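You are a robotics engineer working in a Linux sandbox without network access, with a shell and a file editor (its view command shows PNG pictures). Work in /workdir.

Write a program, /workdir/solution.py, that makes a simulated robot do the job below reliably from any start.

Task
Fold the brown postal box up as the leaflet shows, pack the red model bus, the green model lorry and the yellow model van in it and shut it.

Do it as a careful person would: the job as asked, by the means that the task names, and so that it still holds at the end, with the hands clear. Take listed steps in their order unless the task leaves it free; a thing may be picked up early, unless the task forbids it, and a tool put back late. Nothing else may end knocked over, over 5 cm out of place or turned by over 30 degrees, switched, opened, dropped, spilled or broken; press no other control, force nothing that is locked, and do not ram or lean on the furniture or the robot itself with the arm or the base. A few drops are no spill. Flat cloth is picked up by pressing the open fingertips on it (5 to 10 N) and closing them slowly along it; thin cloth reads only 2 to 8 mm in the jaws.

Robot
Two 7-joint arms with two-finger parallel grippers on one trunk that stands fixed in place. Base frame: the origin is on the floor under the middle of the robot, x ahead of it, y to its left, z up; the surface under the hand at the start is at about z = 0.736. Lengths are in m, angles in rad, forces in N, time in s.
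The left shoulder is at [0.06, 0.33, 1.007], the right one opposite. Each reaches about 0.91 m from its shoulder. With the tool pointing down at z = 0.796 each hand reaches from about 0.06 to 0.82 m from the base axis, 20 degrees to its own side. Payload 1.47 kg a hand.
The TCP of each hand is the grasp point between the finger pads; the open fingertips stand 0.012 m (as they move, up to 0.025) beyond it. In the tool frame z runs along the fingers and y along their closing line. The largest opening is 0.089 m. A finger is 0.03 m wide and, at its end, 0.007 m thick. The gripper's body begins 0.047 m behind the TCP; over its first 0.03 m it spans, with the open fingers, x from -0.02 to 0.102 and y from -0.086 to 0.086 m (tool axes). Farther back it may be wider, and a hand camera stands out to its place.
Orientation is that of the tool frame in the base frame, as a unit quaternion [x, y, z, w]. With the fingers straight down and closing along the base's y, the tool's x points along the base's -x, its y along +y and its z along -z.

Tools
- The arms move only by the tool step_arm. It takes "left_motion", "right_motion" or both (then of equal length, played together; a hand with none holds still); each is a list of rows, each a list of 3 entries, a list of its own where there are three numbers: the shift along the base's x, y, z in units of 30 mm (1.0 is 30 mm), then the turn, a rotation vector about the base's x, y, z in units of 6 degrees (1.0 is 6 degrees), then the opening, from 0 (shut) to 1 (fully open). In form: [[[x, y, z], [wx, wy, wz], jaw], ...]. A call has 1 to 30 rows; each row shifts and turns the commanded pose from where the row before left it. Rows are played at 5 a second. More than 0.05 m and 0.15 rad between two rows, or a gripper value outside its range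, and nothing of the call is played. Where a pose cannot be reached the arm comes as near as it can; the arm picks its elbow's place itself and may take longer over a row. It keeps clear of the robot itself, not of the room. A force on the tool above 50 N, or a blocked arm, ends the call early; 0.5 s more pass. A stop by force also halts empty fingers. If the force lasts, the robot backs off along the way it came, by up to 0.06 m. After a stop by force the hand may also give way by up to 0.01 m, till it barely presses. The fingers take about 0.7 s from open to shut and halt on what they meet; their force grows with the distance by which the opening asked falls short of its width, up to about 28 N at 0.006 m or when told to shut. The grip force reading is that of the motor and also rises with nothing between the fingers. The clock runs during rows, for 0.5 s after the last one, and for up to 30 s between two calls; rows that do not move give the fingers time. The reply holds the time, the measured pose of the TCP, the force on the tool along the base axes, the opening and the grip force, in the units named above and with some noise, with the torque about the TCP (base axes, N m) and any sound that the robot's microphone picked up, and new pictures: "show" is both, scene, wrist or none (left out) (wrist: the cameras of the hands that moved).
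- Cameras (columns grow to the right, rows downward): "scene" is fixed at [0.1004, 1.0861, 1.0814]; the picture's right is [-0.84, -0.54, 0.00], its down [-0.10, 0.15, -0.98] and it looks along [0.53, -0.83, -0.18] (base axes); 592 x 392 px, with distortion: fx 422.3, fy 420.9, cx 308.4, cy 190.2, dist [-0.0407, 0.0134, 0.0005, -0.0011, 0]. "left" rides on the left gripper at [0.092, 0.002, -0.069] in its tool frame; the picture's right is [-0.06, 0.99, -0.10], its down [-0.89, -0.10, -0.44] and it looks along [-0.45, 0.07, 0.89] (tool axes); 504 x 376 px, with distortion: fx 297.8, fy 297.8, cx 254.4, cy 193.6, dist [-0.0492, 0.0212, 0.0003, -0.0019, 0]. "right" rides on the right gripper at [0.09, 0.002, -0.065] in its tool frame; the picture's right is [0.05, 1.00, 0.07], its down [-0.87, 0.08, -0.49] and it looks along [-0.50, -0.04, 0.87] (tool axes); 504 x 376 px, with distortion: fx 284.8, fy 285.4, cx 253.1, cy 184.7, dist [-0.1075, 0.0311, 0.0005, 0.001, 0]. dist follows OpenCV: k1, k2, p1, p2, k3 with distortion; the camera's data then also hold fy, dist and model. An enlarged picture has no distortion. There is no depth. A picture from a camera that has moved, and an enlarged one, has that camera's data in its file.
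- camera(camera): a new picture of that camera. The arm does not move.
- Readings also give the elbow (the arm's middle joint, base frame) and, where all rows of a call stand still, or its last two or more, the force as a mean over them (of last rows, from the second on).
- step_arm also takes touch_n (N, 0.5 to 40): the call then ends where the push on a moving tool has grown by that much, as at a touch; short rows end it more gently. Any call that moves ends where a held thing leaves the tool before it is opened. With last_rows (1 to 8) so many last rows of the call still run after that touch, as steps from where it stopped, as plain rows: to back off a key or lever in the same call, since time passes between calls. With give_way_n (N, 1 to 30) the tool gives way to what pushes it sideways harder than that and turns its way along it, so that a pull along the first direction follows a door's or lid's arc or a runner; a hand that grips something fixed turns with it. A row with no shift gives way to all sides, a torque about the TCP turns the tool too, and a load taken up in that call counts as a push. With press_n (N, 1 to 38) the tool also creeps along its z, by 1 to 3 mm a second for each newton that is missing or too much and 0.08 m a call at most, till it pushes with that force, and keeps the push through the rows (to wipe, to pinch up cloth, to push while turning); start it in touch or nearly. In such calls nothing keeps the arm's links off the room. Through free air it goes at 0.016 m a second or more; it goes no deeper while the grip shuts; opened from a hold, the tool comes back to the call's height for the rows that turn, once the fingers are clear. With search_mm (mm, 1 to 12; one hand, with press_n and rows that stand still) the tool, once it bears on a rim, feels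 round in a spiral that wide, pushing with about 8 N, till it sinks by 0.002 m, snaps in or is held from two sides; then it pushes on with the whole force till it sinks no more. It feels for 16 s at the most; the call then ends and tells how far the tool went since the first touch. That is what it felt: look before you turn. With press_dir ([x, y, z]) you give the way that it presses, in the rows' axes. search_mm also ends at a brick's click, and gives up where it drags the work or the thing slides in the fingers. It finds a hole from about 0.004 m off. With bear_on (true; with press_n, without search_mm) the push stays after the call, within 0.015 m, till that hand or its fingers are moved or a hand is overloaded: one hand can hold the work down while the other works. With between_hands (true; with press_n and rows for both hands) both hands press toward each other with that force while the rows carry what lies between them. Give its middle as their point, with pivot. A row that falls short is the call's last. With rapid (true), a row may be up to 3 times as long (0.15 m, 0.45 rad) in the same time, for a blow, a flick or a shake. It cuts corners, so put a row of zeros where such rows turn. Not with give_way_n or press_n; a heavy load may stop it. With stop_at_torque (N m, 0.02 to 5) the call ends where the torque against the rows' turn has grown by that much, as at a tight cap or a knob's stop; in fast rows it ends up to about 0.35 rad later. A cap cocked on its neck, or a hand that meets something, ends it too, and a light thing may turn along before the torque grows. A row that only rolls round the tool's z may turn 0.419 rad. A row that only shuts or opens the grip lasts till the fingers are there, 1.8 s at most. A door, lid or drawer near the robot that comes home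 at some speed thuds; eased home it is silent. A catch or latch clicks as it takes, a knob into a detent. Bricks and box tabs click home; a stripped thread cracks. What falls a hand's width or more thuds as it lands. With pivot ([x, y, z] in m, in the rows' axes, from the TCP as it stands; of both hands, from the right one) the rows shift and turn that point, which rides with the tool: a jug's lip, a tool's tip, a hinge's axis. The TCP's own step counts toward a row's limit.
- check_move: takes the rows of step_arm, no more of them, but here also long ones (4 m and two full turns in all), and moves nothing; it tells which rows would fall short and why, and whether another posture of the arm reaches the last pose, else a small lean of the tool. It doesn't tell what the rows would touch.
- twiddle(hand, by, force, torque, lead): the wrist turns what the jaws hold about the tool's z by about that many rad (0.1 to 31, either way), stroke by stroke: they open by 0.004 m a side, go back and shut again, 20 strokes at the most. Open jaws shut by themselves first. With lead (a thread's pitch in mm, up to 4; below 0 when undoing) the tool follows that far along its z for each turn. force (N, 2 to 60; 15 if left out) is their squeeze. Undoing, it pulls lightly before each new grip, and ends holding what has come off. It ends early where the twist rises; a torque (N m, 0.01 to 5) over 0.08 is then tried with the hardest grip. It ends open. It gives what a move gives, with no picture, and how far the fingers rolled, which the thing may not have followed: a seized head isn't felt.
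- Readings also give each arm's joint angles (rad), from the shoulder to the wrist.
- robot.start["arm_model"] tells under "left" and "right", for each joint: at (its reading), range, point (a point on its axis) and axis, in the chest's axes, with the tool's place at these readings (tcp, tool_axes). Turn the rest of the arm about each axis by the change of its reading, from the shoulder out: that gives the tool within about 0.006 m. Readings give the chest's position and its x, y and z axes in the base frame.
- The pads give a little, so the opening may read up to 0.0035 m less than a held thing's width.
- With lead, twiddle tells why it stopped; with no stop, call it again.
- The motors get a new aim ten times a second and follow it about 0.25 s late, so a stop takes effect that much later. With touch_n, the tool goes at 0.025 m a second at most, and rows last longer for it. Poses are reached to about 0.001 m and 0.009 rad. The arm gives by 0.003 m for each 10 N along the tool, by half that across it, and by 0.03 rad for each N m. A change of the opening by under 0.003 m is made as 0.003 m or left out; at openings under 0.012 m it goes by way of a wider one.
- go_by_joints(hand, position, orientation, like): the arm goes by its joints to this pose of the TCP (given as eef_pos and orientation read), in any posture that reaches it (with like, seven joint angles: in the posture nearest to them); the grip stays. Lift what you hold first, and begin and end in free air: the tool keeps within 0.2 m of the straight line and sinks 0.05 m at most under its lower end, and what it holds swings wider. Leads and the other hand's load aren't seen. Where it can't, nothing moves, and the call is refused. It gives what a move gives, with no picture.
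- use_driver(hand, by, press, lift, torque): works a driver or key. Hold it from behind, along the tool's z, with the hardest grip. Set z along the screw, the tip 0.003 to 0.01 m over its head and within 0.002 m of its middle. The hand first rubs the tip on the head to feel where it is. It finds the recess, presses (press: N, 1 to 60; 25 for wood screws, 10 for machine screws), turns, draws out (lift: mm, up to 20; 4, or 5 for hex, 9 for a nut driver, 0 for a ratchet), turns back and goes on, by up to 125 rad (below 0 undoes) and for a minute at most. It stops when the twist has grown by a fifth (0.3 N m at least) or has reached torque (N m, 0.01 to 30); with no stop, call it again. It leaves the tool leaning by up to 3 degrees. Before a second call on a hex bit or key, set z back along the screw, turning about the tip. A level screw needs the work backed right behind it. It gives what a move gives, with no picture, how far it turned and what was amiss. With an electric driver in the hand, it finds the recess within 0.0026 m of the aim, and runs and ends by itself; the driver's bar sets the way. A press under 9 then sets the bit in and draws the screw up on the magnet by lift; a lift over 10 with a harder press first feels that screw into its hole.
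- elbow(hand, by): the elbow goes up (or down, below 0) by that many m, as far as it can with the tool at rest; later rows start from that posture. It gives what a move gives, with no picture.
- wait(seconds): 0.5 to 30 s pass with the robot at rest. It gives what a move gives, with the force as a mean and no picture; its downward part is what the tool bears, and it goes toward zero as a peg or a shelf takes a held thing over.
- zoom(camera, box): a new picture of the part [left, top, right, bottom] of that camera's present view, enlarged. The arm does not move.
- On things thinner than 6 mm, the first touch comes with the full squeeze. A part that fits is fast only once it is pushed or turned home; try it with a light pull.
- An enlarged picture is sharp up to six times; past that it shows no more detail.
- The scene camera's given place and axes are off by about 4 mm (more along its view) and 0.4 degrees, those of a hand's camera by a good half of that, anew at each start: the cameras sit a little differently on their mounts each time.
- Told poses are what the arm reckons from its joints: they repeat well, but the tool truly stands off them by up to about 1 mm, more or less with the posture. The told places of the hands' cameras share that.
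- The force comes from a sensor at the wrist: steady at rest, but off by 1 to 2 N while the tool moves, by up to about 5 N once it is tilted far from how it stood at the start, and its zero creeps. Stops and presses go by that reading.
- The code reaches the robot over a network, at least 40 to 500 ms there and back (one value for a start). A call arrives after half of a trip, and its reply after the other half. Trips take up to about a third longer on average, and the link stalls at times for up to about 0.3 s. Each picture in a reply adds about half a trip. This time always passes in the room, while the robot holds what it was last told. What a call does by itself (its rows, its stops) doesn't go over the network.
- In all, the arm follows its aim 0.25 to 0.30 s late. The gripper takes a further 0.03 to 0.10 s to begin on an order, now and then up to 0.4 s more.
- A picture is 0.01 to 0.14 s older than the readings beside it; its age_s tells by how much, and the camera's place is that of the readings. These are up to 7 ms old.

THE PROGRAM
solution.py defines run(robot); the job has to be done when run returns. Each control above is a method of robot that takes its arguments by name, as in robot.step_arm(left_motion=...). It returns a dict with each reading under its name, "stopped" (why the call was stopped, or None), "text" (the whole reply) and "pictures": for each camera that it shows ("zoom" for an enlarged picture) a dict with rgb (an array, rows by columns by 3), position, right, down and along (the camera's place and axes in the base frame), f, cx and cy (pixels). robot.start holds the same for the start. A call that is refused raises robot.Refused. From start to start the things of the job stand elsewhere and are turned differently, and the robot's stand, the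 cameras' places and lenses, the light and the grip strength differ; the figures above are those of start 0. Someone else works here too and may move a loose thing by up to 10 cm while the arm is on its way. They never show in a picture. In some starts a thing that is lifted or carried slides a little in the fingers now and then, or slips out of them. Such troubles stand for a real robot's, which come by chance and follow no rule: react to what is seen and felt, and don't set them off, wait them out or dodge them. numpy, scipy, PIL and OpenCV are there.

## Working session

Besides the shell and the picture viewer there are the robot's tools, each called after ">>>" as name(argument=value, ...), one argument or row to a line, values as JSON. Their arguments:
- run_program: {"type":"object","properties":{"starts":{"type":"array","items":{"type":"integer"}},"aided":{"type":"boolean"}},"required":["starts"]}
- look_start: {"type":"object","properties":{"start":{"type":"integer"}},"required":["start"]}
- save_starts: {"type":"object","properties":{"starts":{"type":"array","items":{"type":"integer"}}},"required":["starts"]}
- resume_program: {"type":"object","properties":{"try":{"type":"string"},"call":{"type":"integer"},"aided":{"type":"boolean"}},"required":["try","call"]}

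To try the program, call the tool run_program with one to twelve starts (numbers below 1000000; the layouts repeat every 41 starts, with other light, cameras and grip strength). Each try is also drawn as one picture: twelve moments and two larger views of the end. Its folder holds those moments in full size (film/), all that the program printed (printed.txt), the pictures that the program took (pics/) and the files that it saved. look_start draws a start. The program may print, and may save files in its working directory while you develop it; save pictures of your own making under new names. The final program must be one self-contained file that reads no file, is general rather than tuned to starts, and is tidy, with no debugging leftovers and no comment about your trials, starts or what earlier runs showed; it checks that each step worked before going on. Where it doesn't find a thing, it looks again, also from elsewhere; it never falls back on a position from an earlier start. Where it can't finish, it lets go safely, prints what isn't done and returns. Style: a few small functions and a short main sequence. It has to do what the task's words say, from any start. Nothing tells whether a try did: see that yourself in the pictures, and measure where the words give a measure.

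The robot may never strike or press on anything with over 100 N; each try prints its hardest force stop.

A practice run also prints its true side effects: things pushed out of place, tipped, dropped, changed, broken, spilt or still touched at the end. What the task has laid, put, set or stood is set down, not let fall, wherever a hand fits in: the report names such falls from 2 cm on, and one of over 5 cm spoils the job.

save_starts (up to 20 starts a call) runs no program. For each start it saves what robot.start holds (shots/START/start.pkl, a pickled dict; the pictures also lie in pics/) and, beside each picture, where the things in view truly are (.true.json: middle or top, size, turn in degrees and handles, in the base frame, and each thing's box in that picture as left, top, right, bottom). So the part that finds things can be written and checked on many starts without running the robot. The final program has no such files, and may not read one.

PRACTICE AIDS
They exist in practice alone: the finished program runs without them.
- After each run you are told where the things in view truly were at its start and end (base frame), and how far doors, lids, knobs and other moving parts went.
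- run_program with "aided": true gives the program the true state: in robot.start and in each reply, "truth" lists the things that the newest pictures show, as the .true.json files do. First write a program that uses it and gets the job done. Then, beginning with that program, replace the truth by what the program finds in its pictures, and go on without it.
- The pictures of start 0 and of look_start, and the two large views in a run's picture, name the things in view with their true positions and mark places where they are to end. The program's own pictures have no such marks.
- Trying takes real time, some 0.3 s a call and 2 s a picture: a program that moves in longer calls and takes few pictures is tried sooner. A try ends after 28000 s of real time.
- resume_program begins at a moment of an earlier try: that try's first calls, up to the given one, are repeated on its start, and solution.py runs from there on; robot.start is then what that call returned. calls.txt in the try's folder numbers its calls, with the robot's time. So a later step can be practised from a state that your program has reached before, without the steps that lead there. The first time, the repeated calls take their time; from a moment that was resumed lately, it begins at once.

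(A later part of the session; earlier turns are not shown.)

```bash
cd /workdir && cat dev/hook.py tmp/show.py tmp/ld.py tmp/t4.py; nproc
```

```text
# ===== development hook: logs truth, optionally repairs vision by it
PB = 'brown postal box'
SH={'left side':'LS','right side':'RS','left front ear':'LFE','right front ear':'RFE','left back ear':'LBE','right back ear':'RBE','front wall':'FW','wall top':'WT','inner wall':'IW','back wall':'BW','lid':'LID','flap':'FL','left wing':'LW','right wing':'RW'}
TN={'flap':'lid flap','left wing':'left lid wing','right wing':'right lid wing'}
def things_of(rec):
    T = {}
    for r in rec[-2:] if rec[-1][0] == 'camera' else rec[-1:]:
        T.update({t['name']: t for t in r[2].get('truth', [])})
    return T
def truebox(T):
    M={'':(0,0),' back wall':(71.5,0),' front wall':(-71.5,0),' left side':(0,86.5),' right side':(0,-86.5)}
    out = {k: T[PB+' '+TN.get(k,k)]['now'] for k in SH if PB+' '+TN.get(k,k) in T}
    a=np.array([M[k] for k in M if PB+k in T]); b=np.array([T[PB+k].get('pivot',T[PB+k]['centre'])[:2] for k in M if PB+k in T])*1000
    if len(a) > 1:
        A=a-a.mean(0);B=b-b.mean(0); th=np.degrees(np.arctan2((A[:,0]*B[:,1]-A[:,1]*B[:,0]).sum(),(A*B).sum()))
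        c=b.mean(0)-turned(a.mean(0),th); out.update(x=c[0],y=c[1],yaw=th)
    if PB in T: out['z']=T[PB]['centre'][2]*1000-1.5
    return out
def versus(box, tag, keys=()):
    t = truebox(things_of(TAPE.rec)); o = tag
    if 'x' in t:
        e = [*turned([box['x']-t['x'], box['y']-t['y']], -t['yaw']), (box['yaw']-t['yaw']+180)%360-180]
        o += f" at {t['x']:.0f},{t['y']:.0f},{t['yaw']:.0f} e {e[0]:.1f},{e[1]:.1f},{e[2]:.1f}"
    else: e = [0, 0, 0]; o += f" seen {box['x']:.0f},{box['y']:.0f},{box['yaw']:.0f}"
    o += ''.join(f" {SH[k]} {box[k]:.0f}/{t.get(k, np.nan):.0f}" for k in SH if k in keys or abs(box[k]-t.get(k,box[k])) > 7)
    if REPAIR and max(map(abs, e)) > 3: box.update({k: t[k] for k in ('x','y','yaw')}); o += ' REPAIRED'
    print(o); return t
Q = []
_ci = Crease.__init__
def _ci2(self, box, panel, *a): _ci(self, box, panel, *a); self.panel = panel
Crease.__init__ = _ci2
def wrap(name, after=None, before=None):
    f = globals()[name]
    def g(*a, **k):
        if before: before(*a, **k)
        r = f(*a, **k)
        if after: after(r, *a, **k)
        return r
    globals()[name] = g
def mark(kind):
    def m(arms, box, *p, **k): Q.clear(); TAPE.marks.append([kind, dict(box), p, dict(arms.mounts), len(TAPE.rec)])
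    return m
wrap('fit_box', lambda r, *a, **k: Q.append(r))
wrap('approach', lambda r, arms, box, *a: Q[-1] < .6 and versus(box, f'  glance {Q[-1]:.2f}'), lambda arms, box, g: mark('glance')(arms, box))
_look = look
def look(arms, box, *p, **k):
    mark('look')(arms, box, *p); r = None
    try: r = _look(arms, box, *p, **k)
    except Failed as e:
        print('LOOK FAILED', e)
        if not REPAIR: raise
        box.update({k: v for k, v in truebox(things_of(TAPE.rec)).items() if k != 'z'})
    versus(box, f'look {max(Q+[0]):.2f}x{len(Q)}', p[0] if p else ()); return r
def _sv(r, arms):
    t = truebox({t['name']: t for c in TAPE.rec for t in c[2].get('truth', [])})
    print(f"survey {Q[-1]:.2f} dz {r[0]['z']-t.get('z',np.nan):.1f} edge {r[1].edge[0]} at", place_of(r[0]).round()); TAPE.table = (r[1].edge, r[1].room)
wrap('survey', _sv)
wrap('best_place', lambda r, table, stage, now: print('goal', r.round(), 'strain', strain(table, stage, now).round(), strain(table, stage, r).round()))
wrap('slide_blank', None, lambda arms, box, to, turn: print('  slide', (to - box.point([59,0,0])[:2]).round(), round(turn)))
wrap('prise_up', lambda r, *a: (lambda v: v < 16 and print('  ajar', v))(truebox(things_of(TAPE.rec)).get(a[1].panel, 99)))

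wrap('set_down', lambda r, arms, box, n: print('  set', n, [(box_local(box, t), t['tilt']) for k, t in things_of(TAPE.rec).items() if k.endswith(n)]))
def box_local(box, t): c = np.array(t['centre']) * 1000 - box.point([0, 0, 0]); return np.round([*turned(c[:2], -box['yaw']), c[2], (t['yaw'] - box['yaw'] + 90) % 180 - 90]).tolist()
import pickle, traceback, builtins
class Tape:
    def __init__(s, robot, resume=None):
        s.robot = robot; s.Refused = robot.Refused; s.rec = []; s.old = []; s.start = robot.start; s.marks = []; s.table = None
        if resume:
            s.start, rec = pickle.load(open(f'/workdir/runs/{resume[0]}/tape.pkl', 'rb')); s.old = rec[:resume[1]]
    @property
    def live(s): return len(s.rec) >= len(s.old)
    def __getattr__(s, name):
        def call(**kw):
            if len(s.rec) < len(s.old):
                n, k, r = s.old[len(s.rec)]
                assert n == name, (len(s.rec), n, name)
                for m in ('left_motion', 'right_motion'):
                    if m in k or m in kw:
                        a = np.array([[*x[0], *x[1], x[2]] for x in k[m]]); c = np.array([[*x[0], *x[1], x[2]] for x in kw[m]])
                        assert a.shape == c.shape and abs(a - c).max() < .02, ('tape differs at call', len(s.rec) + 1)
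            else:
                r = getattr(s.robot, name)(**kw)
            r['where'] = '>'.join(f.name for f in traceback.extract_stack() if f.name in WHERE)
            s.rec.append((name, kw, r))
            for l in r['text'].split('\n'):
                if name != 'camera' and not l.startswith(('clock','left_','right_','chest','left joints','right joints')) and 'changed by as' not in l and 'left the tool' not in l: print('   !', r['where'], l[:150])
            return r
        return call
WHERE = {k for k, v in list(globals().items()) if callable(v)} - {'run', 'g', 'call'}
_run = run
def run(robot):
    global TAPE
    TAPE = t = Tape(robot, RESUME)
    try:
        _run(t)
    except Failed as e:
        t.old = []; print('FAILED', e, t.rec[-1][2]['where'])
    except Exception:
        t.old = []; print(traceback.format_exc()[-1200:])
    print('end', [c[2]['clock'] for c in t.rec if 'clock' in c[2]][-1], {SH.get(k, k): round(v) for k, v in truebox(things_of(t.rec)).items()})
    pickle.dump((t.start, t.rec), open('tape.pkl', 'wb')); pickle.dump((t.marks, t.table), open('marks.pkl', 'wb'))
def print(*a):
    if TAPE.live:
        with open('log.txt','a') as f: f.write(f'[{len(TAPE.rec)}] '+' '.join(str(x) for x in a)+'\n')
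# usage: show.py run from to [hands] [panels]
import sys; sys.path[:0]=['/workdir','/workdir/tmp']
from ld import *
import solution as S, builtins
st,rec=tape(sys.argv[1]); hands=[h for h in S.SIDE if h[0] in (sys.argv[4] if len(sys.argv)>4 else 'lr')]; P=sys.argv[5].split(',') if len(sys.argv)>5 else []
class R: start=st
a=S.Arms(R); t={}
f=lambda v,n=0: ','.join(f'{x:.{n}f}' for x in v)
for i,(n,k,r) in enumerate(rec,1):
    t.update(S.truebox({x['name']:x for x in r.get('truth',[])}))
    if n=='camera' or not int(sys.argv[2])<=i<=int(sys.argv[3]): continue
    a.last=r; o=f"{i} {r.get('where','').split('>')[-1][:9]}"
    for h in hands:
        m=a.measured(h); F=a.force(h)
        o+=f" {h[0]} {f([*S.turned(m[:2]-[t['x'],t['y']],-t['yaw']),m[2]-t['z']],1)} F {f([*S.turned(F[:2],-t['yaw']),F[2]],1)} w{m[6]:.1f}"
    print(o,'|',f([t['x'],t['y'],t['yaw']]),*[f'{v}={t[k]:.0f}' for k,v in S.SH.items() if v in P and k in t],'STOP'*bool(r['stopped']),r.get('heard',''))
import pickle,sys,numpy as np,cv2
sys.path.insert(0,'/workdir/dev')
S37=[0,12,19,37,39,28,31,35,18,34]
def tape(run): return pickle.load(open(f'/workdir/runs/{run}/tape.pkl','rb'))
def mont(ims,cols,f='tmp/a.png',scale=1):
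    ims=[cv2.resize(i,None,fx=scale,fy=scale,interpolation=cv2.INTER_AREA) if scale!=1 else i for i in ims]
    ims=[np.dstack([i]*3) if i.ndim==2 else i for i in ims]
    while len(ims)%cols: ims.append(ims[0]*0)
    cv2.imwrite(f,np.vstack([np.hstack(ims[i:i+cols]) for i in range(0,len(ims),cols)])[:,:,::-1])
import sys,time; sys.path[:0]=['/workdir','tmp']
from ld import *
exec(''.join(open(f'src/{f}.py').read() for f in ('a_head','b_arms','c_box','d_see','e_map','f_plan')))
F=pickle.load(open('tmp/fits.pkl','rb')); M=pickle.load(open('tmp/maps.pkl','rb')); ims=[]
for s in S37:
    st,rec=tape(f'037_start{s}'); box=Box(F[s][0])
    pics=[Picture(h,r_[2]['pictures'][h]) for r_ in rec[:4] for h in SIDE]
    table=map_table(box,pics); im=M[s][2].copy(); im[table.room<0]//=2
    now=np.array([box['x'],box['y'],box['yaw']]); o=f'{s}:'; t0=time.time()
    def draw(p,pts,c):
        for q in ((placed(p,pts)-MAP[0,0])[:,::-1]/CELL).round().astype(int): cv2.circle(im,tuple(q.tolist()),1,c,-1)
    for stage,c in ((WALLS,(255,0,0)),(WINGS,(0,255,0)),(BACK,(0,0,255)),(SHUT,(255,255,0))):
        goal=best_place(table,stage,now); a,b=strain(table,stage,now),strain(table,stage,goal)
        o+=f' | {goal.round().astype(int).tolist()} {a:.0f}>{b:.0f}'
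        if stage is WALLS: o+=f' spot {turning_spot(table,now,goal)}'; draw(goal,stage.outline,c)
        now=goal
    print(o,round(time.time()-t0,1))
    if s in (19,12,0): ims.append(im[::-1,::-1])
mont(ims,3,scale=1.5)
2
```

```bash
cd /workdir && ./mk2 1 && echo OK
```

```text
OK
```

>>> run_program(
  starts=[4,19,35,12],
  aided=true,
)

```text
start 4: the program ran to its end; ended at 353 s after 157 calls; force stops 1, the hardest at 50 N; side effects: none; picture: runs/042_start4/film.png
truly, at the start (base frame, m): brown postal box middle [0.47, 0.114, 0.745], turned -87.0 degrees; red model bus middle [0.377, -0.203, 0.763], turned 48.0 degrees; brown postal box inside top [0.471, 0.114, 0.747], turned -87.0 degrees; green model lorry middle [0.431, -0.237, 0.764], turned -119.0 degrees; yellow model van middle [0.509, -0.253, 0.763], turned -168.0 degrees; model board middle [0.449, -0.241, 0.748], turned 50.0 degrees; brown postal box front wall middle [0.373, 0.109, 0.745], turned to -0.0 degrees (shut 90.0, open 0.0); brown postal box wall top middle [0.344, 0.108, 0.745], turned to -0.0 degrees (shut 90.0, open 0.0); brown postal box inner wall middle [0.315, 0.107, 0.745], turned to -0.0 degrees (shut 90.0, open 0.0); brown postal box right front ear middle [0.377, -0.002, 0.745], turned to -0.0 degrees (shut 90.0, open 0.0); brown postal box right side middle [0.475, 0.002, 0.745], turned to -0.0 degrees (shut 90.0, open 0.0); brown postal box left front ear middle [0.367, 0.221, 0.745], turned to -0.0 degrees (shut 90.0, open 0.0); brown postal box left side middle [0.465, 0.226, 0.745], turned to -0.0 degrees (shut 90.0, open 0.0); brown postal box right back ear middle [0.571, 0.006, 0.745], turned to 0.0 degrees (shut 90.0, open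 0.0); brown postal box back wall middle [0.567, 0.118, 0.745], turned to -0.0 degrees (shut 90.0, open 0.0); brown postal box left back ear middle [0.561, 0.23, 0.745], turned to 0.0 degrees (shut 90.0, open 0.0)
truly, at the end (base frame, m): brown postal box middle [0.414, 0.294, 0.745], turned -100.0 degrees; red model bus middle [0.377, -0.203, 0.763], turned 48.0 degrees; brown postal box inside top [0.416, 0.294, 0.747], turned -100.0 degrees; green model lorry middle [0.431, -0.237, 0.764], turned -119.0 degrees; yellow model van middle [0.509, -0.253, 0.763], turned -168.0 degrees; brown postal box right side middle [0.399, 0.208, 0.771], turned to 88.1 degrees (shut 90.0, open 0.0); brown postal box left back ear middle [0.501, 0.339, 0.771], turned to 70.8 degrees (shut 90.0, open 0.0); brown postal box right back ear middle [0.495, 0.193, 0.771], turned to 2.7 degrees (shut 90.0, open 0.0); brown postal box left side middle [0.429, 0.379, 0.771], turned to 89.8 degrees (shut 90.0, open 0.0); brown postal box back wall middle [0.51, 0.277, 0.745], turned to -0.2 degrees (shut 90.0, open 0.0); brown postal box left front ear middle [0.346, 0.366, 0.771], turned to 67.2 degrees (shut 90.0, open 0.0); brown postal box right front ear middle [0.303, 0.223, 0.771], turned to -2.4 degrees (shut 90.0, open 0.0); brown postal box front wall middle [0.318, 0.311, 0.745], turned to 0.2 degrees (shut 90.0, open 0.0); brown postal box lid middle [0.601, 0.262, 0.745], turned to 0.2 degrees (shut 90.0, open 0.0); brown postal box wall top middle [0.29, 0.316, 0.746], turned to 0.4 degrees (shut 90.0, open 0.0); brown postal box right lid wing middle [0.586, 0.161, 0.745], turned to 0.2 degrees (shut 90.0, open 0.0)
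truly, parts that move: brown postal box front wall turns from 90 (shut) to 0 (open) degrees: -0 at the start, -0 to 1.2 on the way, 0.2 at the end; brown postal box wall top turns from 90 (shut) to 0 (open) degrees: -0 at the start, -0 to 0.6 on the way, 0.4 at the end; brown postal box inner wall turns from 90 (shut) to 0 (open) degrees: -0 at the start, -0 to 1.4 on the way, 1.3 at the end; brown postal box right front ear turns from 90 (shut) to 0 (open) degrees: -0 at the start, -44.4 to 0.1 on the way, -2.4 at the end; brown postal box right side turns from 90 (shut) to 0 (open) degrees: -0 at the start, -0 to 150.8 on the way, 88.1 at the end; brown postal box left front ear turns from 90 (shut) to 0 (open) degrees: -0 at the start, -53.7 to 159.1 on the way, 67.2 at the end; brown postal box left side turns from 90 (shut) to 0 (open) degrees: -0 at the start, -0 to 153.3 on the way, 89.8 at the end; brown postal box right back ear turns from 90 (shut) to 0 (open) degrees: 0 at the start, -44.4 to 16 on the way, 2.7 at the end

start 19: the program ran to its end; ended at 424 s after 187 calls; force stops 0; side effects: none; picture: runs/042_start19/film.png
truly, at the start (base frame, m): brown postal box middle [0.401, 0.238, 0.742], turned 6.0 degrees; red model bus middle [0.47, -0.027, 0.761], turned -117.0 degrees; brown postal box inside top [0.401, 0.24, 0.743], turned 6.0 degrees; green model lorry middle [0.355, -0.016, 0.76], turned -119.0 degrees; yellow model van middle [0.395, -0.044, 0.761], turned -137.0 degrees; model board middle [0.4, -0.031, 0.745], turned -98.0 degrees; brown postal box front wall middle [0.412, 0.142, 0.742], turned to -0.0 degrees (shut 90.0, open 0.0); brown postal box back wall middle [0.39, 0.335, 0.742], turned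 to -0.0 degrees (shut 90.0, open 0.0); brown postal box left side middle [0.289, 0.226, 0.742], turned to -0.0 degrees (shut 90.0, open 0.0); brown postal box right side middle [0.512, 0.251, 0.742], turned to -0.0 degrees (shut 90.0, open 0.0); brown postal box wall top middle [0.415, 0.113, 0.742], turned to -0.0 degrees (shut 90.0, open 0.0); brown postal box left front ear middle [0.301, 0.129, 0.742], turned to -0.0 degrees (shut 90.0, open 0.0); brown postal box right front ear middle [0.523, 0.154, 0.742], turned to -0.0 degrees (shut 90.0, open 0.0); brown postal box left back ear middle [0.279, 0.322, 0.742], turned to 0.0 degrees (shut 90.0, open 0.0); brown postal box inner wall middle [0.418, 0.085, 0.742], turned to -0.0 degrees (shut 90.0, open 0.0); brown postal box right back ear middle [0.501, 0.347, 0.742], turned to 0.0 degrees (shut 90.0, open 0.0)
truly, at the end (base frame, m): brown postal box middle [0.34, 0.413, 0.742], turned -91.0 degrees; red model bus middle [0.47, -0.027, 0.761], turned -117.0 degrees; brown postal box inside top [0.341, 0.413, 0.743], turned -91.0 degrees; green model lorry middle [0.355, -0.016, 0.76], turned -119.0 degrees; yellow model van middle [0.395, -0.044, 0.761], turned -137.0 degrees; brown postal box right back ear middle [0.431, 0.337, 0.768], turned to 29.5 degrees (shut 90.0, open 0.0); brown postal box right lid wing middle [0.53, 0.307, 0.742], turned to 0.1 degrees (shut 90.0, open 0.0); brown postal box right side middle [0.338, 0.325, 0.768], turned to 87.7 degrees (shut 90.0, open 0.0); brown postal box back wall middle [0.437, 0.411, 0.742], turned to -0.0 degrees (shut 90.0, open 0.0); brown postal box lid middle [0.529, 0.409, 0.742], turned to -0.0 degrees (shut 90.0, open 0.0); brown postal box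 left back ear middle [0.417, 0.472, 0.769], turned to 74.2 degrees (shut 90.0, open 0.0); brown postal box left side middle [0.342, 0.501, 0.768], turned to 85.8 degrees (shut 90.0, open 0.0); brown postal box lid flap middle [0.616, 0.407, 0.742], turned to 0.0 degrees (shut 90.0, open 0.0); brown postal box left front ear middle [0.261, 0.476, 0.769], turned to 66.3 degrees (shut 90.0, open 0.0); brown postal box right front ear middle [0.24, 0.328, 0.767], turned to 0.5 degrees (shut 90.0, open 0.0); brown postal box left lid wing middle [0.534, 0.51, 0.742], turned to 0.2 degrees (shut 90.0, open 0.0)
truly, parts that move: brown postal box front wall turns from 90 (shut) to 0 (open) degrees: -0 at the start, -5.2 to 0.9 on the way, 0.3 at the end; brown postal box back wall turns from 90 (shut) to 0 (open) degrees: -0 at the start, -1.7 to 1.4 on the way, -0 at the end; brown postal box left side turns from 90 (shut) to 0 (open) degrees: -0 at the start, -0 to 146.8 on the way, 85.8 at the end; brown postal box right side turns from 90 (shut) to 0 (open) degrees: -0 at the start, -0 to 150.7 on the way, 87.7 at the end; brown postal box wall top turns from 90 (shut) to 0 (open) degrees: -0 at the start, -0 to 3.7 on the way, 0.1 at the end; brown postal box left front ear turns from 90 (shut) to 0 (open) degrees: -0 at the start, -27.9 to 158.2 on the way, 66.3 at the end; brown postal box right front ear turns from 90 (shut) to 0 (open) degrees: -0 at the start, -43.9 to 20 on the way, 0.5 at the end; brown postal box left back ear turns from 90 (shut) to 0 (open) degrees: 0 at the start, -27.9 to 161.6 on the way, 74.2 at the end

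start 35: the program ran to its end; ended at 537 s after 263 calls; force stops 1, the hardest at 53 N; side effects: none; picture: runs/042_start35/film.png
truly, at the start (base frame, m): brown postal box middle [0.495, 0.128, 0.738], turned 60.0 degrees; red model bus middle [0.396, -0.155, 0.756], turned -9.0 degrees; brown postal box inside top [0.494, 0.129, 0.739], turned 60.0 degrees; green model lorry middle [0.313, -0.236, 0.756], turned -132.0 degrees; yellow model van middle [0.355, -0.195, 0.756], turned -51.0 degrees; brown postal box back wall middle [0.411, 0.176, 0.738], turned to -0.0 degrees (shut 90.0, open 0.0); brown postal box left back ear middle [0.356, 0.078, 0.738], turned to 0.0 degrees (shut 90.0, open 0.0); brown postal box left side middle [0.44, 0.03, 0.738], turned to -0.0 degrees (shut 90.0, open 0.0); brown postal box right back ear middle [0.467, 0.273, 0.738], turned to 0.0 degrees (shut 90.0, open 0.0); brown postal box lid middle [0.331, 0.221, 0.738], turned to 0.0 degrees (shut 90.0, open 0.0); brown postal box right side middle [0.551, 0.225, 0.738], turned to -0.0 degrees (shut 90.0, open 0.0); brown postal box front wall middle [0.58, 0.08, 0.738], turned to -0.0 degrees (shut 90.0, open 0.0); brown postal box left lid wing middle [0.278, 0.135, 0.738], turned to 0.0 degrees (shut 90.0, open 0.0); model board middle [0.351, -0.199, 0.741], turned -46.0 degrees; brown postal box right lid wing middle [0.378, 0.311, 0.738], turned to 0.0 degrees (shut 90.0, open 0.0); brown postal box left front ear middle [0.525, -0.018, 0.738], turned to -0.0 degrees (shut 90.0, open 0.0)
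truly, at the end (base frame, m): brown postal box middle [0.446, 0.081, 0.738], turned -94.0 degrees; red model bus middle [0.396, -0.155, 0.756], turned -9.0 degrees; brown postal box inside top [0.448, 0.08, 0.739], turned -94.0 degrees; green model lorry middle [0.313, -0.236, 0.756], turned -132.0 degrees; yellow model van middle [0.355, -0.195, 0.756], turned -51.0 degrees; brown postal box right back ear middle [0.518, 0.007, 0.77], turned to 72.5 degrees (shut 90.0, open 0.0); brown postal box left back ear middle [0.523, 0.143, 0.771], turned to 82.6 degrees (shut 90.0, open 0.0); brown postal box left side middle [0.453, 0.175, 0.762], turned to 71.0 degrees (shut 90.0, open 0.0); brown postal box right side middle [0.439, -0.013, 0.762], turned to 73.2 degrees (shut 90.0, open 0.0); brown postal box left front ear middle [0.38, 0.153, 0.771], turned to 83.4 degrees (shut 90.0, open 0.0); brown postal box right front ear middle [0.342, -0.006, 0.762], turned to 0.3 degrees (shut 90.0, open 0.0); brown postal box back wall middle [0.543, 0.073, 0.738], turned to 0.4 degrees (shut 90.0, open 0.0); brown postal box right lid wing middle [0.631, -0.035, 0.738], turned to 0.1 degrees (shut 90.0, open 0.0); brown postal box left lid wing middle [0.645, 0.167, 0.738], turned to 0.1 degrees (shut 90.0, open 0.0); brown postal box inner wall middle [0.317, 0.09, 0.765], turned to 79.8 degrees (shut 90.0, open 0.0); brown postal box front wall middle [0.349, 0.088, 0.738], turned to 0.8 degrees (shut 90.0, open 0.0)
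truly, parts that move: brown postal box back wall turns from 90 (shut) to 0 (open) degrees: -0 at the start, -0 to 16.1 on the way, 0.4 at the end; brown postal box left back ear turns from 90 (shut) to 0 (open) degrees: 0 at the start, -36.4 to 160.1 on the way, 82.6 at the end; brown postal box left side turns from 90 (shut) to 0 (open) degrees: -0 at the start, -0 to 148.8 on the way, 71 at the end; brown postal box right back ear turns from 90 (shut) to 0 (open) degrees: 0 at the start, -48.7 to 166.4 on the way, 72.5 at the end; brown postal box lid turns from 90 (shut) to 0 (open) degrees: 0 at the start, -0.5 to 0 on the way, -0.5 at the end; brown postal box right side turns from 90 (shut) to 0 (open) degrees: -0 at the start, -0 to 151.9 on the way, 73.2 at the end; brown postal box front wall turns from 90 (shut) to 0 (open) degrees: -0 at the start, -0.9 to 2.4 on the way, 0.8 at the end; brown postal box left lid wing turns from 90 (shut) to 0 (open) degrees: 0 at the start, 0 to 0.1 on the way, 0.1 at the end

start 12: the program ran to its end; ended at 575 s after 235 calls; force stops 0; side effects: none; picture: runs/042_start12/film.png
truly, at the start (base frame, m): brown postal box middle [0.572, 0.149, 0.747], turned -91.0 degrees; red model bus middle [0.661, -0.153, 0.765], turned -123.0 degrees; brown postal box inside top [0.573, 0.149, 0.748], turned -91.0 degrees; green model lorry middle [0.547, -0.069, 0.764], turned -135.0 degrees; yellow model van middle [0.622, -0.097, 0.765], turned -63.0 degrees; light tent light switch middle [0.532, -0.418, 0.849], turned to -10.0 degrees (shut -10.0, open 10.0); model board middle [0.607, -0.118, 0.75], turned 53.0 degrees; brown postal box wall top middle [0.446, 0.151, 0.747], turned to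 -0.0 degrees (shut 90.0, open 0.0); brown postal box inner wall middle [0.417, 0.151, 0.747], turned to -0.0 degrees (shut 90.0, open 0.0); brown postal box front wall middle [0.474, 0.15, 0.747], turned to -0.0 degrees (shut 90.0, open 0.0); brown postal box left front ear middle [0.476, 0.262, 0.747], turned to -0.0 degrees (shut 90.0, open 0.0); brown postal box right front ear middle [0.473, 0.038, 0.747], turned to -0.0 degrees (shut 90.0, open 0.0); brown postal box left side middle [0.573, 0.261, 0.747], turned to -0.0 degrees (shut 90.0, open 0.0); brown postal box right side middle [0.57, 0.037, 0.747], turned to -0.0 degrees (shut 90.0, open 0.0); brown postal box back wall middle [0.669, 0.148, 0.747], turned to -0.0 degrees (shut 90.0, open 0.0); brown postal box left back ear middle [0.67, 0.26, 0.747], turned to 0.0 degrees (shut 90.0, open 0.0)
truly, at the end (base frame, m): brown postal box middle [0.527, 0.124, 0.747], turned -90.0 degrees; red model bus middle [0.66, -0.153, 0.765], turned -122.0 degrees; brown postal box inside top [0.529, 0.124, 0.748], turned -90.0 degrees; green model lorry middle [0.499, -0.062, 0.757], turned -114.0 degrees; yellow model van middle [0.621, -0.097, 0.765], turned -63.0 degrees; brown postal box right side middle [0.528, 0.036, 0.772], turned to 87.8 degrees (shut 90.0, open 0.0); brown postal box left side middle [0.527, 0.215, 0.772], turned to 79.7 degrees (shut 90.0, open 0.0); brown postal box left front ear middle [0.454, 0.186, 0.777], turned to 80.1 degrees (shut 90.0, open 0.0); brown postal box right front ear middle [0.457, 0.065, 0.773], turned to 85.8 degrees (shut 90.0, open 0.0); brown postal box left back ear middle [0.605, 0.189, 0.777], turned to 71.3 degrees (shut 90.0, open 0.0); brown postal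 box right back ear middle [0.604, 0.064, 0.773], turned to 72.8 degrees (shut 90.0, open 0.0); brown postal box inner wall middle [0.382, 0.123, 0.782], turned to 15.5 degrees (shut 90.0, open 0.0); brown postal box front wall middle [0.431, 0.124, 0.755], turned to 18.7 degrees (shut 90.0, open 0.0); brown postal box wall top middle [0.404, 0.124, 0.765], turned to 4.4 degrees (shut 90.0, open 0.0); model board middle [0.606, -0.118, 0.75], turned 54.0 degrees; brown postal box back wall middle [0.625, 0.124, 0.747], turned to -0.0 degrees (shut 90.0, open 0.0)
truly, parts that move: light tent light switch turns from -10 (shut) to 10 (open) degrees: -10 at the start, -10 to -10 on the way, -10 at the end; brown postal box wall top turns from 90 (shut) to 0 (open) degrees: -0 at the start, -1.1 to 16.4 on the way, 4.4 at the end; brown postal box inner wall turns from 90 (shut) to 0 (open) degrees: -0 at the start, -0 to 35.9 on the way, 15.5 at the end; brown postal box front wall turns from 90 (shut) to 0 (open) degrees: -0 at the start, -0.1 to 44.2 on the way, 18.7 at the end; brown postal box left front ear turns from 90 (shut) to 0 (open) degrees: -0 at the start, -32 to 159.1 on the way, 80.1 at the end; brown postal box right front ear turns from 90 (shut) to 0 (open) degrees: -0 at the start, -39.5 to 158.8 on the way, 85.8 at the end; brown postal box left side turns from 90 (shut) to 0 (open) degrees: -0 at the start, -0 to 147.8 on the way, 79.7 at the end; brown postal box right side turns from 90 (shut) to 0 (open) degrees: -0 at the start, -0 to 149.6 on the way, 87.8 at the end
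```

```bash
cd /workdir && for s in 4 19 35 12; do echo == $s; cut -c1-220 runs/042_start$s/log.txt; done
```

```text
== 4
[18] survey 1.00 dz 0.5 edge 290 at [468. 113.   2.]
[18] goal [468 108   0] strain -2.0 -6.0
[37] look 0.97x3 at 470,114,2 e -1.7,-0.2,0.2 LS 85/89 LFE -28/-27 LBE -27/-27
[56] look 0.94x3 at 471,114,3 e -1.4,-0.0,0.1 RS 84/88 RFE -20/-21 RBE -19/-21
[76] look 0.90x3 at 471,106,8 e -1.6,0.4,-0.2 LFE 1/0 LBE 54/86
[96] look 0.97x3 at 471,106,8 e -1.0,0.2,-0.1 LFE 82/84 LBE 85/89
[117] look 0.87x6 at 438,183,2 e -0.9,-0.6,-0.2 LFE 82/68 RFE -0/-1 LBE 85/71 RBE 3/3
[137] look 0.91x6 at 412,259,-3 e -0.7,-0.4,-0.0 LFE 82/67 RFE -3/-2 LBE 85/71 RBE 14/3
[151]    ! fold_box>work>fold_ears stops so far: 1, the hardest at 50 N
[151]    ! fold_box>work>fold_ears stopped in row 11 (left hand): the force on the tool passed its limit at 50 N (the readings are from after the stop); the commanded pose is now the me
[151] Looking again: stopped in row 11 (left hand): the force on the tool passed its limit at 50 N (the readings are from after the stop); the commanded pose is now the measured one.
[152]    ! fold_box>work>look>look stops so far: 1, the hardest at 50 N
[153]    ! fold_box>work>look>look stops so far: 1, the hardest at 50 N
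[155] look 0.92x3 at 414,294,-10 e -1.0,-0.9,-0.1 LFE 82/67 RFE -2/-2 LBE 85/71 RBE 3/3
[155] Not done: folding, packing and shutting the box, because the right front ear does not stay folded.
[156]    !  stops so far: 1, the hardest at 50 N
[157]    !  stops so far: 1, the hardest at 50 N
[157] end 353.1 {'LS': 90, 'RS': 88, 'LFE': 67, 'RFE': -2, 'LBE': 71, 'RBE': 3, 'FW': 0, 'WT': 0, 'BW': 0, 'LID': 0, 'RW': 0, 'x': 414, 'y': 294, 'yaw': -10, 'z': 744}
== 19
[18] survey 1.00 dz 0.2 edge 200 at [401. 238.  97.]
[18] goal [372 276 -21] strain 325.0 14.0
[18]   slide [10. 36.] -48
[28] look 1.00x2 at 379,278,65 e -0.7,-0.2,0.2
[28]   slide [1. 1.] -48
[36] look 1.00x2 at 356,309,25 e -0.3,0.0,-0.0
[36]   slide [-5. -1.] -46
[44] look 1.00x2 at 352,347,-14 e -0.1,0.1,-0.1
[44]   slide [ 18. -77.] -6
[52] look 1.00x2 at 374,275,-21 e -0.3,0.6,0.0
[70] look 0.99x3 at 375,276,-21 e -0.3,-0.0,-0.1 LS 81/86 LFE -12/-13 LBE -11/-13
[88] look 0.98x3 at 375,276,-21 e -0.2,0.5,-0.2 RS 84/87 RFE -19/-20 RBE -20/-20
[108] look 1.00x3 at 371,268,-15 e 0.1,0.3,-0.1 LFE 2/0 LBE 87/85
[128] look 0.99x3 at 371,269,-15 e -0.0,0.1,0.1 LFE 80/82 LBE 82/88
[148] look 0.94x6 at 363,333,-5 e 0.2,0.3,0.0 RFE -1/-1 LBE 82/74 RBE 3/3
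[168] look 0.74x3 at 355,385,5 e 0.5,-0.5,-0.4 RFE -2/-3 LBE 82/74 RBE 4/2
[182]    ! fold_box>work>fold_ears right hand out of reach, approached as far as the arm can: row 10 (row 10: the arm is stretched; short by 0.003 m and 0.035 rad)
[182] Looking again: a pose is out of reach.
[185]    ! fold_box>work>look>look right hand out of reach, approached as far as the arm can: row 3 (row 3: the arm is stretched; short by 0.02 m and 0.0 rad)
[185] LOOK FAILED a pose is out of reach
[185] look 0.00x0 at 340,413,-1 e 0.0,0.0,0.0 RFE 0/0 RBE 30/30
[185] Not done: folding, packing and shutting the box, because the right front ear does not stay folded.
[187]    !  right hand out of reach, approached as far as the arm can: row 4 (row 4: the arm is stretched; short by 0.008 m and 0.0 rad)
[187] end 424.0 {'LS': 86, 'RS': 88, 'LFE': 66, 'RFE': 0, 'LBE': 74, 'RBE': 30, 'BW': 0, 'LID': 0, 'FL': 0, 'LW': 0, 'RW': 0, 'x': 340, 'y': 413, 'yaw': -1, 'z': 740}
== 35
[18] survey 1.00 dz -0.3 edge 208 at [496. 128. 150.]
[18] goal [464 116   0] strain 568.0 -6.0
[18]   slide [-16.  -5.] -48
[28] look 1.00x2 at 473,93,116 e -0.3,-0.8,0.1
[28]   slide [-20.   6.] -48
[37] look 0.99x2 at 436,91,87 e -0.3,-0.1,0.1
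[37]   slide [-11.   3.] -48
[47] look 0.99x2 at 400,103,58 e -0.1,0.1,0.2
[47]   slide [-3. -1.] -48
[55] look 0.96x2 at 368,131,26 e -0.4,0.4,0.3
[55]   slide [ 7. -5.] -26
[63] look 0.98x2 at 363,148,7 e -0.5,0.3,0.1
[63]   slide [102. -39.] -7
[72] look 1.00x2 at 469,115,1 e -0.7,0.4,0.2
[90] look 0.98x3 at 470,115,1 e -0.8,0.3,0.2 LS 83/86 LFE -15/-16 LBE -15/-16
[109] look 0.95x3 at 471,115,1 e -0.8,0.6,0.1 RS 86/88 RFE -23/-23 RBE -22/-23
[129] look 0.86x3 at 443,93,8 e -0.4,0.5,0.0 LFE -42/0 LBE 41/49
[133]   glance 0.52 at 443,93,8 e -0.4,0.5,0.0 LFE -42/0 LBE 41/49
[149] look 0.95x3 at 444,94,8 e -1.1,0.4,0.1 LFE 80/83 LBE 81/84
[169] look 0.83x3 at 432,111,-1 e -1.3,0.2,0.1 RS 86/78 LFE 80/67 RFE 76/0 RBE 82/87
[169] goal [440  76   0] strain 25.0 -6.0
[177] look 0.85x1 at 441,74,-0 e -1.0,0.4,0.4 RS 86/78 LFE 80/67 RFE 76/0
[187]   ajar 12.8
[195] look 0.95x3 at 443,67,-2 e -0.4,-0.1,0.1 RFE 76/0 IW 84/80
[231]    ! fold_box>work>lock_inner_wall stops so far: 1, the hardest at 53 N
[231]    ! fold_box>work>lock_inner_wall stopped in row 4 (right hand): the force on the tool passed its limit at 53 N (the readings are from after the stop); the commanded pose is now the me
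[231] Looking again: stopped in row 4 (right hand): the force on the tool passed its limit at 53 N (the readings are from after the stop); the commanded pose is now the measured one.
[232]    ! fold_box>work>look>look stops so far: 1, the hardest at 53 N
[233]    ! fold_box>work>look>look stops so far: 1, the hardest at 53 N
[235] look 0.76x3 at 445,81,0 e 0.4,-0.3,0.0 LS 83/70 RS 86/73 RFE 76/0 RBE 82/72 FW 1/0 WT 15/nan IW 68/80
[236]    ! fold_box>work>lock_inner_wall>set_about>approach stops so far: 1, the hardest at 53 N
[239]    ! fold_box>work>lock_inner_wall>set_about>approach stops so far: 1, the hardest at 53 N
[239]   glance 0.53 at 445,81,0 e 0.4,-0.1,0.2 LS 83/70 RS 86/73 RFE 76/0 RBE 82/72 WT 15/6 IW 68/98
[240]    ! fold_box>work>lock_inner_wall>set_about stops so far: 1, the hardest at 53 N
[241]    ! fold_box>work>lock_inner_wall>set_about stops so far: 1, the hardest at 53 N
[242]    ! fold_box>work>lock_inner_wall>set_about stops so far: 1, the hardest at 53 N
[243]    ! fold_box>work>lock_inner_wall stops so far: 2, the hardest at 53 N
[243]    ! fold_box>work>lock_inner_wall stopped in row 10 (left hand): the arm was blocked (arm near the robot's body); the commanded pose is now the measured one
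[243] Looking again: stopped in row 10 (left hand): the arm was blocked (arm near the robot's body); the commanded pose is now the measured one.
[244]    ! fold_box>work>look>look stops so far: 2, the hardest at 53 N
[245]    ! fold_box>work>look>look stops so far: 2, the hardest at 53 N
[246]    ! fold_box>work>look>look stops so far: 2, the hardest at 53 N
[248] look 0.77x3 at 446,81,-2 e 0.1,0.1,0.0 LS 83/71 RS 86/73 RFE 76/0 RBE 82/72 FW 2/1 WT 16/nan IW 68/80
[249]    ! fold_box>work>lock_inner_wall>set_about>approach stops so far: 2, the hardest at 53 N
[252]    ! fold_box>work>lock_inner_wall>set_about>approach stops so far: 2, the hardest at 53 N
[252]   glance 0.53 at 446,81,-2 e 0.1,0.1,0.0 LS 83/71 RS 86/73 RFE 76/0 RBE 82/72 WT 16/6 IW 68/98
[253]    ! fold_box>work>lock_inner_wall>set_about stops so far: 2, the hardest at 53 N
[254]    ! fold_box>work>lock_inner_wall>set_about stops so far: 2, the hardest at 53 N
[255]    ! fold_box>work>lock_inner_wall>set_about stops so far: 2, the hardest at 53 N
[256]    ! fold_box>work>lock_inner_wall stops so far: 3, the hardest at 53 N
[256]    ! fold_box>work>lock_inner_wall stopped in row 9 (left hand): the arm was blocked (arm near the robot's body); the commanded pose is now the measured one
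[256] Looking again: stopped in row 9 (left hand): the arm was blocked (arm near the robot's body); the commanded pose is now the measured one.
[257]    ! fold_box>work>look>look stops so far: 3, the hardest at 53 N
[258]    ! fold_box>work>look>look stops so far: 3, the hardest at 53 N
[259]    ! fold_box>work>look>look stops so far: 3, the hardest at 53 N
[261] look 0.76x3 at 446,81,-4 e -0.3,0.3,0.2 LS 83/71 RS 86/73 RFE 76/0 RBE 82/72 FW 3/1 WT 15/nan IW 68/80
[261] Not done: folding, packing and shutting the box, because the front wall does not stay folded.
[262]    !  stops so far: 3, the hardest at 53 N
[263]    !  stops so far: 3, the hardest at 53 N
[263] end 536.9 {'LS': 71, 'RS': 73, 'LFE': 83, 'RFE': 0, 'LBE': 83, 'RBE': 72, 'FW': 1, 'IW': 80, 'BW': 0, 'LW': 0, 'RW': 0, 'x': 446, 'y': 81, 'yaw': -4, 'z': 736}
== 12
[18] survey 1.00 dz -0.1 edge 364 at [571. 149.  -1.]
[18] goal [512 180   0] strain 23.0 -6.0
[18]   slide [-59.  31.] 1
[27] look 1.00x2 at 520,177,0 e -0.8,0.3,0.3
[46] look 0.98x3 at 521,177,1 e -1.2,-0.2,-0.1 LS 82/86 LFE -14/-15 LBE -13/-14
[65] look 0.97x3 at 522,178,1 e -1.1,-0.2,0.2 RS 85/87 RFE -19/-18 RBE -18/-18
[86] look 0.94x6 at 495,117,-9 e -1.3,0.3,-0.1 LFE -1/-1 LBE 5/2
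[106] look 0.79x3 at 474,103,-6 e -0.1,0.4,0.1 LS 82/73 LFE -16/0 LBE 88/91
[110]   glance 0.55 at 474,103,-6 e 0.0,0.3,0.1 LS 82/73 LFE -16/0
[126] look 0.91x3 at 476,104,-6 e -0.5,0.2,0.1 LFE 83/85 LBE 84/91
[146] look 0.82x3 at 448,133,-11 e 0.0,-0.2,0.0 LFE 83/73 RFE 67/0 LBE 84/71 RBE 46/49
[166] look 0.93x3 at 448,133,-11 e -0.1,-0.1,0.1 LFE 83/73 RFE 81/86 LBE 84/71 RBE 82/84
[166] goal [524 132   0] strain 87.0 -6.0
[174] look 0.96x1 at 524,131,-0 e -0.8,0.3,0.3 LFE 83/73 LBE 84/71
[185]   ajar 14.6
[199] LOOK FAILED the box is not found
[199] look 0.69x18 at 527,127,-1 e 0.0,0.0,0.0 IW 16/16
[214] look 0.94x3 at 526,125,-0 e -0.9,-0.1,0.0 IW 12/16
[225]   ajar 14.7
[233] look 0.93x3 at 527,124,0 e -0.5,0.4,0.0 IW 6/16
[233] Not done: folding, packing and shutting the box, because the inner wall does not stay folded.
[235] end 574.7 {'LS': 80, 'RS': 88, 'LFE': 80, 'RFE': 86, 'LBE': 71, 'RBE': 73, 'FW': 19, 'WT': 4, 'IW': 16, 'BW': 0, 'x': 527, 'y': 124, 'yaw': 0, 'z': 746}
```

```bash
cd /workdir && sed -i "s/and 'left the tool' not in l:/and 'left the tool' not in l and 'stops so far' not in l:/" dev/hook.py && python3 tmp/show.py 042_start4 57 116 lr LS,LFE,LBE,RS,RFE,RBE | cut -c1-200
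```

```text
57 approach l -121.8,145.0,93.1 F 0.1,-0.3,-0.2 w14.1 r -0.7,-33.7,92.3 F -0.1,0.1,0.0 w59.9 | 471,114,3 LS=89 RS=88 LFE=-27 RFE=-21 LBE=-27 RBE=-21  
60 approach l -121.4,145.0,77.2 F 0.3,0.1,-0.2 w14.1 r -1.1,-33.6,18.3 F -0.1,0.1,-0.1 w59.9 | 471,114,3 LS=89 RS=88 LFE=-27 RFE=-21 LBE=-27 RBE=-21  
61 set_about l -121.6,144.9,77.4 F 0.4,0.1,-0.3 w14.1 r -1.9,-33.6,7.1 F -0.1,0.9,18.2 w62.2 | 471,114,3 LS=89 RS=88 LFE=-27 RFE=-21 LBE=-27 RBE=-21  
62 set_about l -121.8,144.6,77.6 F 0.4,0.1,-0.2 w14.1 r -1.7,-33.7,6.6 F -4.9,-6.2,28.4 w63.6 | 471,114,3 LS=89 RS=88 LFE=-27 RFE=-21 LBE=-27 RBE=-21  
63 set_about l -121.7,144.6,77.5 F 0.4,0.2,-0.3 w14.1 r -2.3,-33.6,6.9 F -1.1,-4.7,27.0 w63.6 | 471,114,3 LS=89 RS=88 LFE=-27 RFE=-21 LBE=-27 RBE=-21  
64 fold_ears l -122.3,144.5,76.6 F 0.4,0.3,-0.2 w14.1 r -2.3,-33.6,6.9 F -1.1,-4.4,27.0 w63.6 | 471,114,3 LS=89 RS=88 LFE=-27 RFE=-21 LBE=-27 RBE=-21  
65 fold_ears l -121.7,144.8,12.5 F 0.0,0.1,-0.4 w14.1 r -2.3,-33.6,6.9 F -1.0,-4.4,26.7 w63.6 | 471,114,3 LS=89 RS=88 LFE=-27 RFE=-21 LBE=-27 RBE=-21  
66 fold_ears l -55.0,89.5,12.6 F -1.0,3.1,0.2 w17.8 r -3.3,-31.1,5.5 F 5.9,-7.5,26.3 w64.0 | 481,107,4 LS=122 RS=88 LFE=-0 RFE=-21 LBE=-27 RBE=-21  
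67 fold_ears l -81.0,82.5,16.9 F 5.7,4.1,7.5 w85.5 r 0.1,-29.6,4.6 F 4.8,-6.5,25.7 w64.8 | 473,107,8 LS=138 RS=88 LFE=-3 RFE=-21 LBE=-27 RBE=-21  
68 fold_ears l 130.9,140.3,76.8 F 0.1,0.2,0.3 w13.7 r 0.7,-29.2,4.4 F 4.8,-5.0,26.4 w65.1 | 473,107,8 LS=89 RS=88 LFE=0 RFE=-21 LBE=-27 RBE=-21  
69 fold_ears l 130.4,140.1,12.5 F -0.2,0.1,-0.1 w13.7 r 0.6,-29.3,4.4 F 4.7,-5.1,26.8 w65.1 | 473,107,8 LS=89 RS=88 LFE=0 RFE=-21 LBE=-27 RBE=-21  
70 fold_ears l 52.2,82.7,13.1 F 1.4,-0.1,-0.2 w16.6 r 0.9,-28.4,3.4 F 2.3,-6.5,26.8 w66.2 | 471,106,8 LS=87 RS=88 LFE=0 RFE=-21 LBE=163 RBE=-21  
71 fold_ears l 96.0,66.9,13.0 F 0.0,0.0,-0.1 w88.4 r 0.8,-28.5,3.4 F 1.9,-6.4,26.7 w65.9 | 471,106,8 LS=87 RS=88 LFE=0 RFE=-21 LBE=86 RBE=-21  
72 look l 95.7,67.1,12.6 F 0.2,0.1,-0.2 w88.4 r 1.0,-28.7,12.0 F -0.5,-0.7,-0.6 w59.6 | 471,106,8 LS=87 RS=88 LFE=0 RFE=-21 LBE=86 RBE=-21 STOP 
73 look l 95.7,67.2,12.6 F 0.2,0.1,-0.2 w88.4 r 0.3,-28.7,23.5 F -0.1,-0.6,-0.3 w59.6 | 471,106,8 LS=87 RS=88 LFE=0 RFE=-21 LBE=86 RBE=-21  
74 look l 56.1,122.6,240.3 F -0.2,0.3,-0.6 w88.4 r 23.9,-114.6,240.9 F 0.1,-0.3,-0.2 w88.8 | 471,106,8 LS=87 RS=88 LFE=0 RFE=-21 LBE=86 RBE=-21  
77 approach l -121.5,145.7,92.9 F 0.0,0.3,-0.2 w13.7 r -1.5,-33.1,93.3 F 0.1,-0.5,-0.1 w60.3 | 471,106,8 LS=87 RS=88 LFE=0 RFE=-21 LBE=86 RBE=-21  
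80 approach l -121.7,145.6,76.0 F 0.2,0.3,-0.1 w13.7 r -1.4,-32.7,18.9 F 0.2,-0.9,0.0 w60.3 | 471,106,8 LS=87 RS=88 LFE=0 RFE=-21 LBE=86 RBE=-21  
81 set_about l -121.8,145.5,76.4 F 0.2,0.5,-0.4 w13.7 r -4.3,-33.2,6.4 F -1.5,0.9,17.0 w62.5 | 471,106,8 LS=87 RS=88 LFE=0 RFE=-21 LBE=86 RBE=-21  
82 set_about l -122.0,145.4,76.5 F 0.2,0.4,-0.4 w13.7 r -4.2,-33.2,5.7 F -5.7,-6.2,28.3 w64.4 | 471,106,8 LS=87 RS=88 LFE=0 RFE=-21 LBE=86 RBE=-21  
83 set_about l -121.9,145.4,76.5 F 0.0,0.3,-0.4 w13.7 r -4.9,-33.3,5.8 F -2.7,-4.2,26.5 w64.0 | 471,106,8 LS=87 RS=88 LFE=0 RFE=-21 LBE=86 RBE=-21  
84 fold_ears l -121.3,145.9,75.6 F 0.1,0.1,-0.4 w13.7 r -4.8,-33.3,5.8 F -2.7,-4.1,26.6 w64.0 | 471,106,8 LS=87 RS=88 LFE=0 RFE=-21 LBE=86 RBE=-21  
85 fold_ears l -122.1,145.2,10.9 F -0.3,0.5,-0.3 w13.7 r -4.9,-33.4,5.8 F -2.5,-4.1,26.1 w64.0 | 471,106,8 LS=87 RS=88 LFE=0 RFE=-21 LBE=86 RBE=-21  
86 fold_ears l -48.4,79.9,11.1 F -0.9,0.0,-1.3 w16.6 r -4.6,-33.3,5.8 F -3.1,-4.1,27.5 w64.4 | 471,106,8 LS=89 RS=88 LFE=159 RFE=-21 LBE=86 RBE=-21  
87 fold_ears l -91.7,68.3,11.8 F -0.3,0.1,-0.4 w88.1 r -4.6,-33.3,5.8 F -3.0,-3.8,27.4 w64.4 | 471,106,8 LS=88 RS=88 LFE=84 RFE=-21 LBE=86 RBE=-21  
88 fold_ears l 118.8,145.1,75.9 F -0.3,0.3,-0.1 w13.7 r -4.8,-33.2,5.7 F -2.5,-2.8,27.0 w64.0 | 471,106,8 LS=88 RS=88 LFE=84 RFE=-21 LBE=86 RBE=-21  
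89 fold_ears l 118.2,144.7,11.7 F -0.4,0.3,-0.2 w13.7 r -4.8,-33.2,5.7 F -2.5,-3.0,27.1 w64.0 | 471,106,8 LS=88 RS=88 LFE=84 RFE=-21 LBE=86 RBE=-21  
90 fold_ears l 44.2,80.5,12.3 F 0.9,-0.0,-0.7 w17.0 r -4.7,-33.2,5.7 F -2.0,-2.9,26.8 w64.0 | 471,106,8 LS=88 RS=88 LFE=84 RFE=-21 LBE=162 RBE=-21  
91 fold_ears l 89.1,68.6,11.8 F -0.2,0.2,-0.1 w88.4 r -4.8,-33.1,5.7 F -1.9,-2.8,27.2 w64.0 | 471,106,8 LS=88 RS=88 LFE=84 RFE=-21 LBE=89 RBE=-21  
92 look l 89.0,68.7,11.6 F 0.4,0.1,0.0 w88.4 r -5.4,-33.0,14.6 F -0.1,-0.6,-0.5 w58.5 | 471,106,8 LS=88 RS=88 LFE=84 RFE=-21 LBE=89 RBE=-21 STOP 
93 look l 89.0,68.7,11.6 F 0.3,0.2,-0.1 w88.4 r -4.9,-32.4,23.3 F 0.2,-0.6,-0.1 w58.5 | 471,106,8 LS=88 RS=88 LFE=84 RFE=-21 LBE=89 RBE=-21  
94 look l 55.1,119.1,240.4 F -0.3,0.2,-0.5 w88.4 r 21.4,-119.1,240.5 F 0.2,-0.4,-0.3 w88.8 | 471,106,8 LS=88 RS=88 LFE=84 RFE=-21 LBE=89 RBE=-21  
97 approach l -1.8,34.3,93.9 F 0.3,-0.2,0.2 w59.9 r -121.8,-145.7,94.4 F 0.4,-0.7,0.2 w14.1 | 471,106,8 LS=88 RS=88 LFE=84 RFE=-21 LBE=89 RBE=-21  
100 approach l -0.9,34.0,18.2 F -0.1,0.0,0.1 w59.9 r -121.3,-145.6,77.3 F 0.4,-0.5,-0.1 w14.1 | 471,106,8 LS=88 RS=88 LFE=84 RFE=-21 LBE=89 RBE=-21  
101 set_about l -1.7,33.8,7.1 F -1.2,-0.9,18.0 w62.2 r -121.6,-145.5,77.7 F 0.2,-0.5,0.2 w14.1 | 471,106,8 LS=88 RS=88 LFE=84 RFE=-21 LBE=89 RBE=-21  
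102 set_about l -1.8,33.7,6.7 F -4.0,4.6,28.2 w63.6 r -122.0,-145.4,77.7 F 0.6,-0.4,0.0 w14.1 | 471,106,8 LS=88 RS=88 LFE=84 RFE=-21 LBE=89 RBE=-21  
103 set_about l -2.6,33.7,6.7 F -1.4,3.6,27.0 w63.3 r -121.6,-145.8,77.7 F 0.6,-0.7,0.1 w14.1 | 471,106,8 LS=88 RS=88 LFE=84 RFE=-21 LBE=89 RBE=-21  
104 fold_ears l -2.7,33.7,6.7 F -1.4,3.5,27.0 w63.3 r -121.7,-145.5,75.5 F 0.4,-0.7,-0.1 w14.1 | 471,106,8 LS=88 RS=88 LFE=84 RFE=-21 LBE=89 RBE=-21  
105 fold_ears l -2.7,33.7,6.7 F -1.3,3.4,26.7 w63.3 r -121.9,-145.5,12.3 F 0.5,-0.2,0.0 w14.1 | 471,106,8 LS=88 RS=88 LFE=84 RFE=-21 LBE=89 RBE=-21  
106 fold_ears l -4.2,30.6,5.2 F 6.0,8.6,27.4 w63.6 r -54.8,-89.3,12.1 F -0.9,-3.5,0.8 w17.8 | 479,114,7 LS=89 RS=122 LFE=68 RFE=-0 LBE=89 RBE=-21  
107 fold_ears l -1.3,29.3,4.6 F 4.9,5.0,25.4 w64.0 r -81.4,-82.7,16.3 F 5.5,-4.6,7.6 w85.1 | 472,112,3 LS=89 RS=138 LFE=68 RFE=-3 LBE=89 RBE=-21  
108 fold_ears l -0.6,29.0,4.5 F 4.2,5.1,27.2 w64.4 r 129.0,-141.4,75.9 F 0.2,-0.5,-0.5 w13.7 | 472,112,3 LS=89 RS=88 LFE=68 RFE=0 LBE=89 RBE=-21  
109 fold_ears l -0.6,29.0,4.4 F 4.1,4.9,27.5 w64.4 r 129.7,-141.4,12.7 F -0.0,-0.5,0.2 w13.7 | 472,112,3 LS=89 RS=88 LFE=68 RFE=0 LBE=89 RBE=-21  
110 fold_ears l 18.0,7.5,-18.6 F -1.3,0.6,7.7 w65.9 r 83.4,-103.0,11.2 F 3.7,-3.1,-1.0 w16.6 | 441,130,2 LS=90 RS=97 LFE=68 RFE=-1 LBE=69 RBE=11  
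111 fold_ears l 15.6,-7.3,-20.5 F 0.6,3.3,7.8 w67.0 r 96.3,-120.2,16.2 F 0.1,-3.8,0.6 w88.4 | 443,145,10 LS=90 RS=113 LFE=68 RFE=-1 LBE=71 RBE=12 STOP 
112 fold_ears l 15.6,-7.2,-20.4 F 0.6,3.0,8.0 w66.2 r 107.1,-114.3,11.6 F -1.8,-5.6,3.0 w87.7 | 443,144,10 LS=90 RS=116 LFE=68 RFE=-1 LBE=71 RBE=12  
113 look l 15.6,-39.3,5.4 F 0.1,-0.0,0.3 w59.9 r 121.9,-131.5,9.9 F 0.4,-1.2,-0.2 w88.4 | 440,177,3 LS=90 RS=98 LFE=68 RFE=-1 LBE=71 RBE=13 STOP 
114 look l 18.5,-39.1,9.7 F 0.1,0.4,0.2 w59.2 r 123.2,-132.3,11.1 F 0.4,-1.0,0.0 w88.4 | 439,179,2 LS=90 RS=96 LFE=68 RFE=-1 LBE=71 RBE=14  
115 look l 73.0,46.9,240.9 F -0.0,-0.1,-0.3 w88.8 r 66.5,-193.0,240.1 F 0.3,-0.3,-0.3 w88.4 | 438,183,2 LS=90 RS=88 LFE=68 RFE=-1 LBE=71 RBE=3  
```

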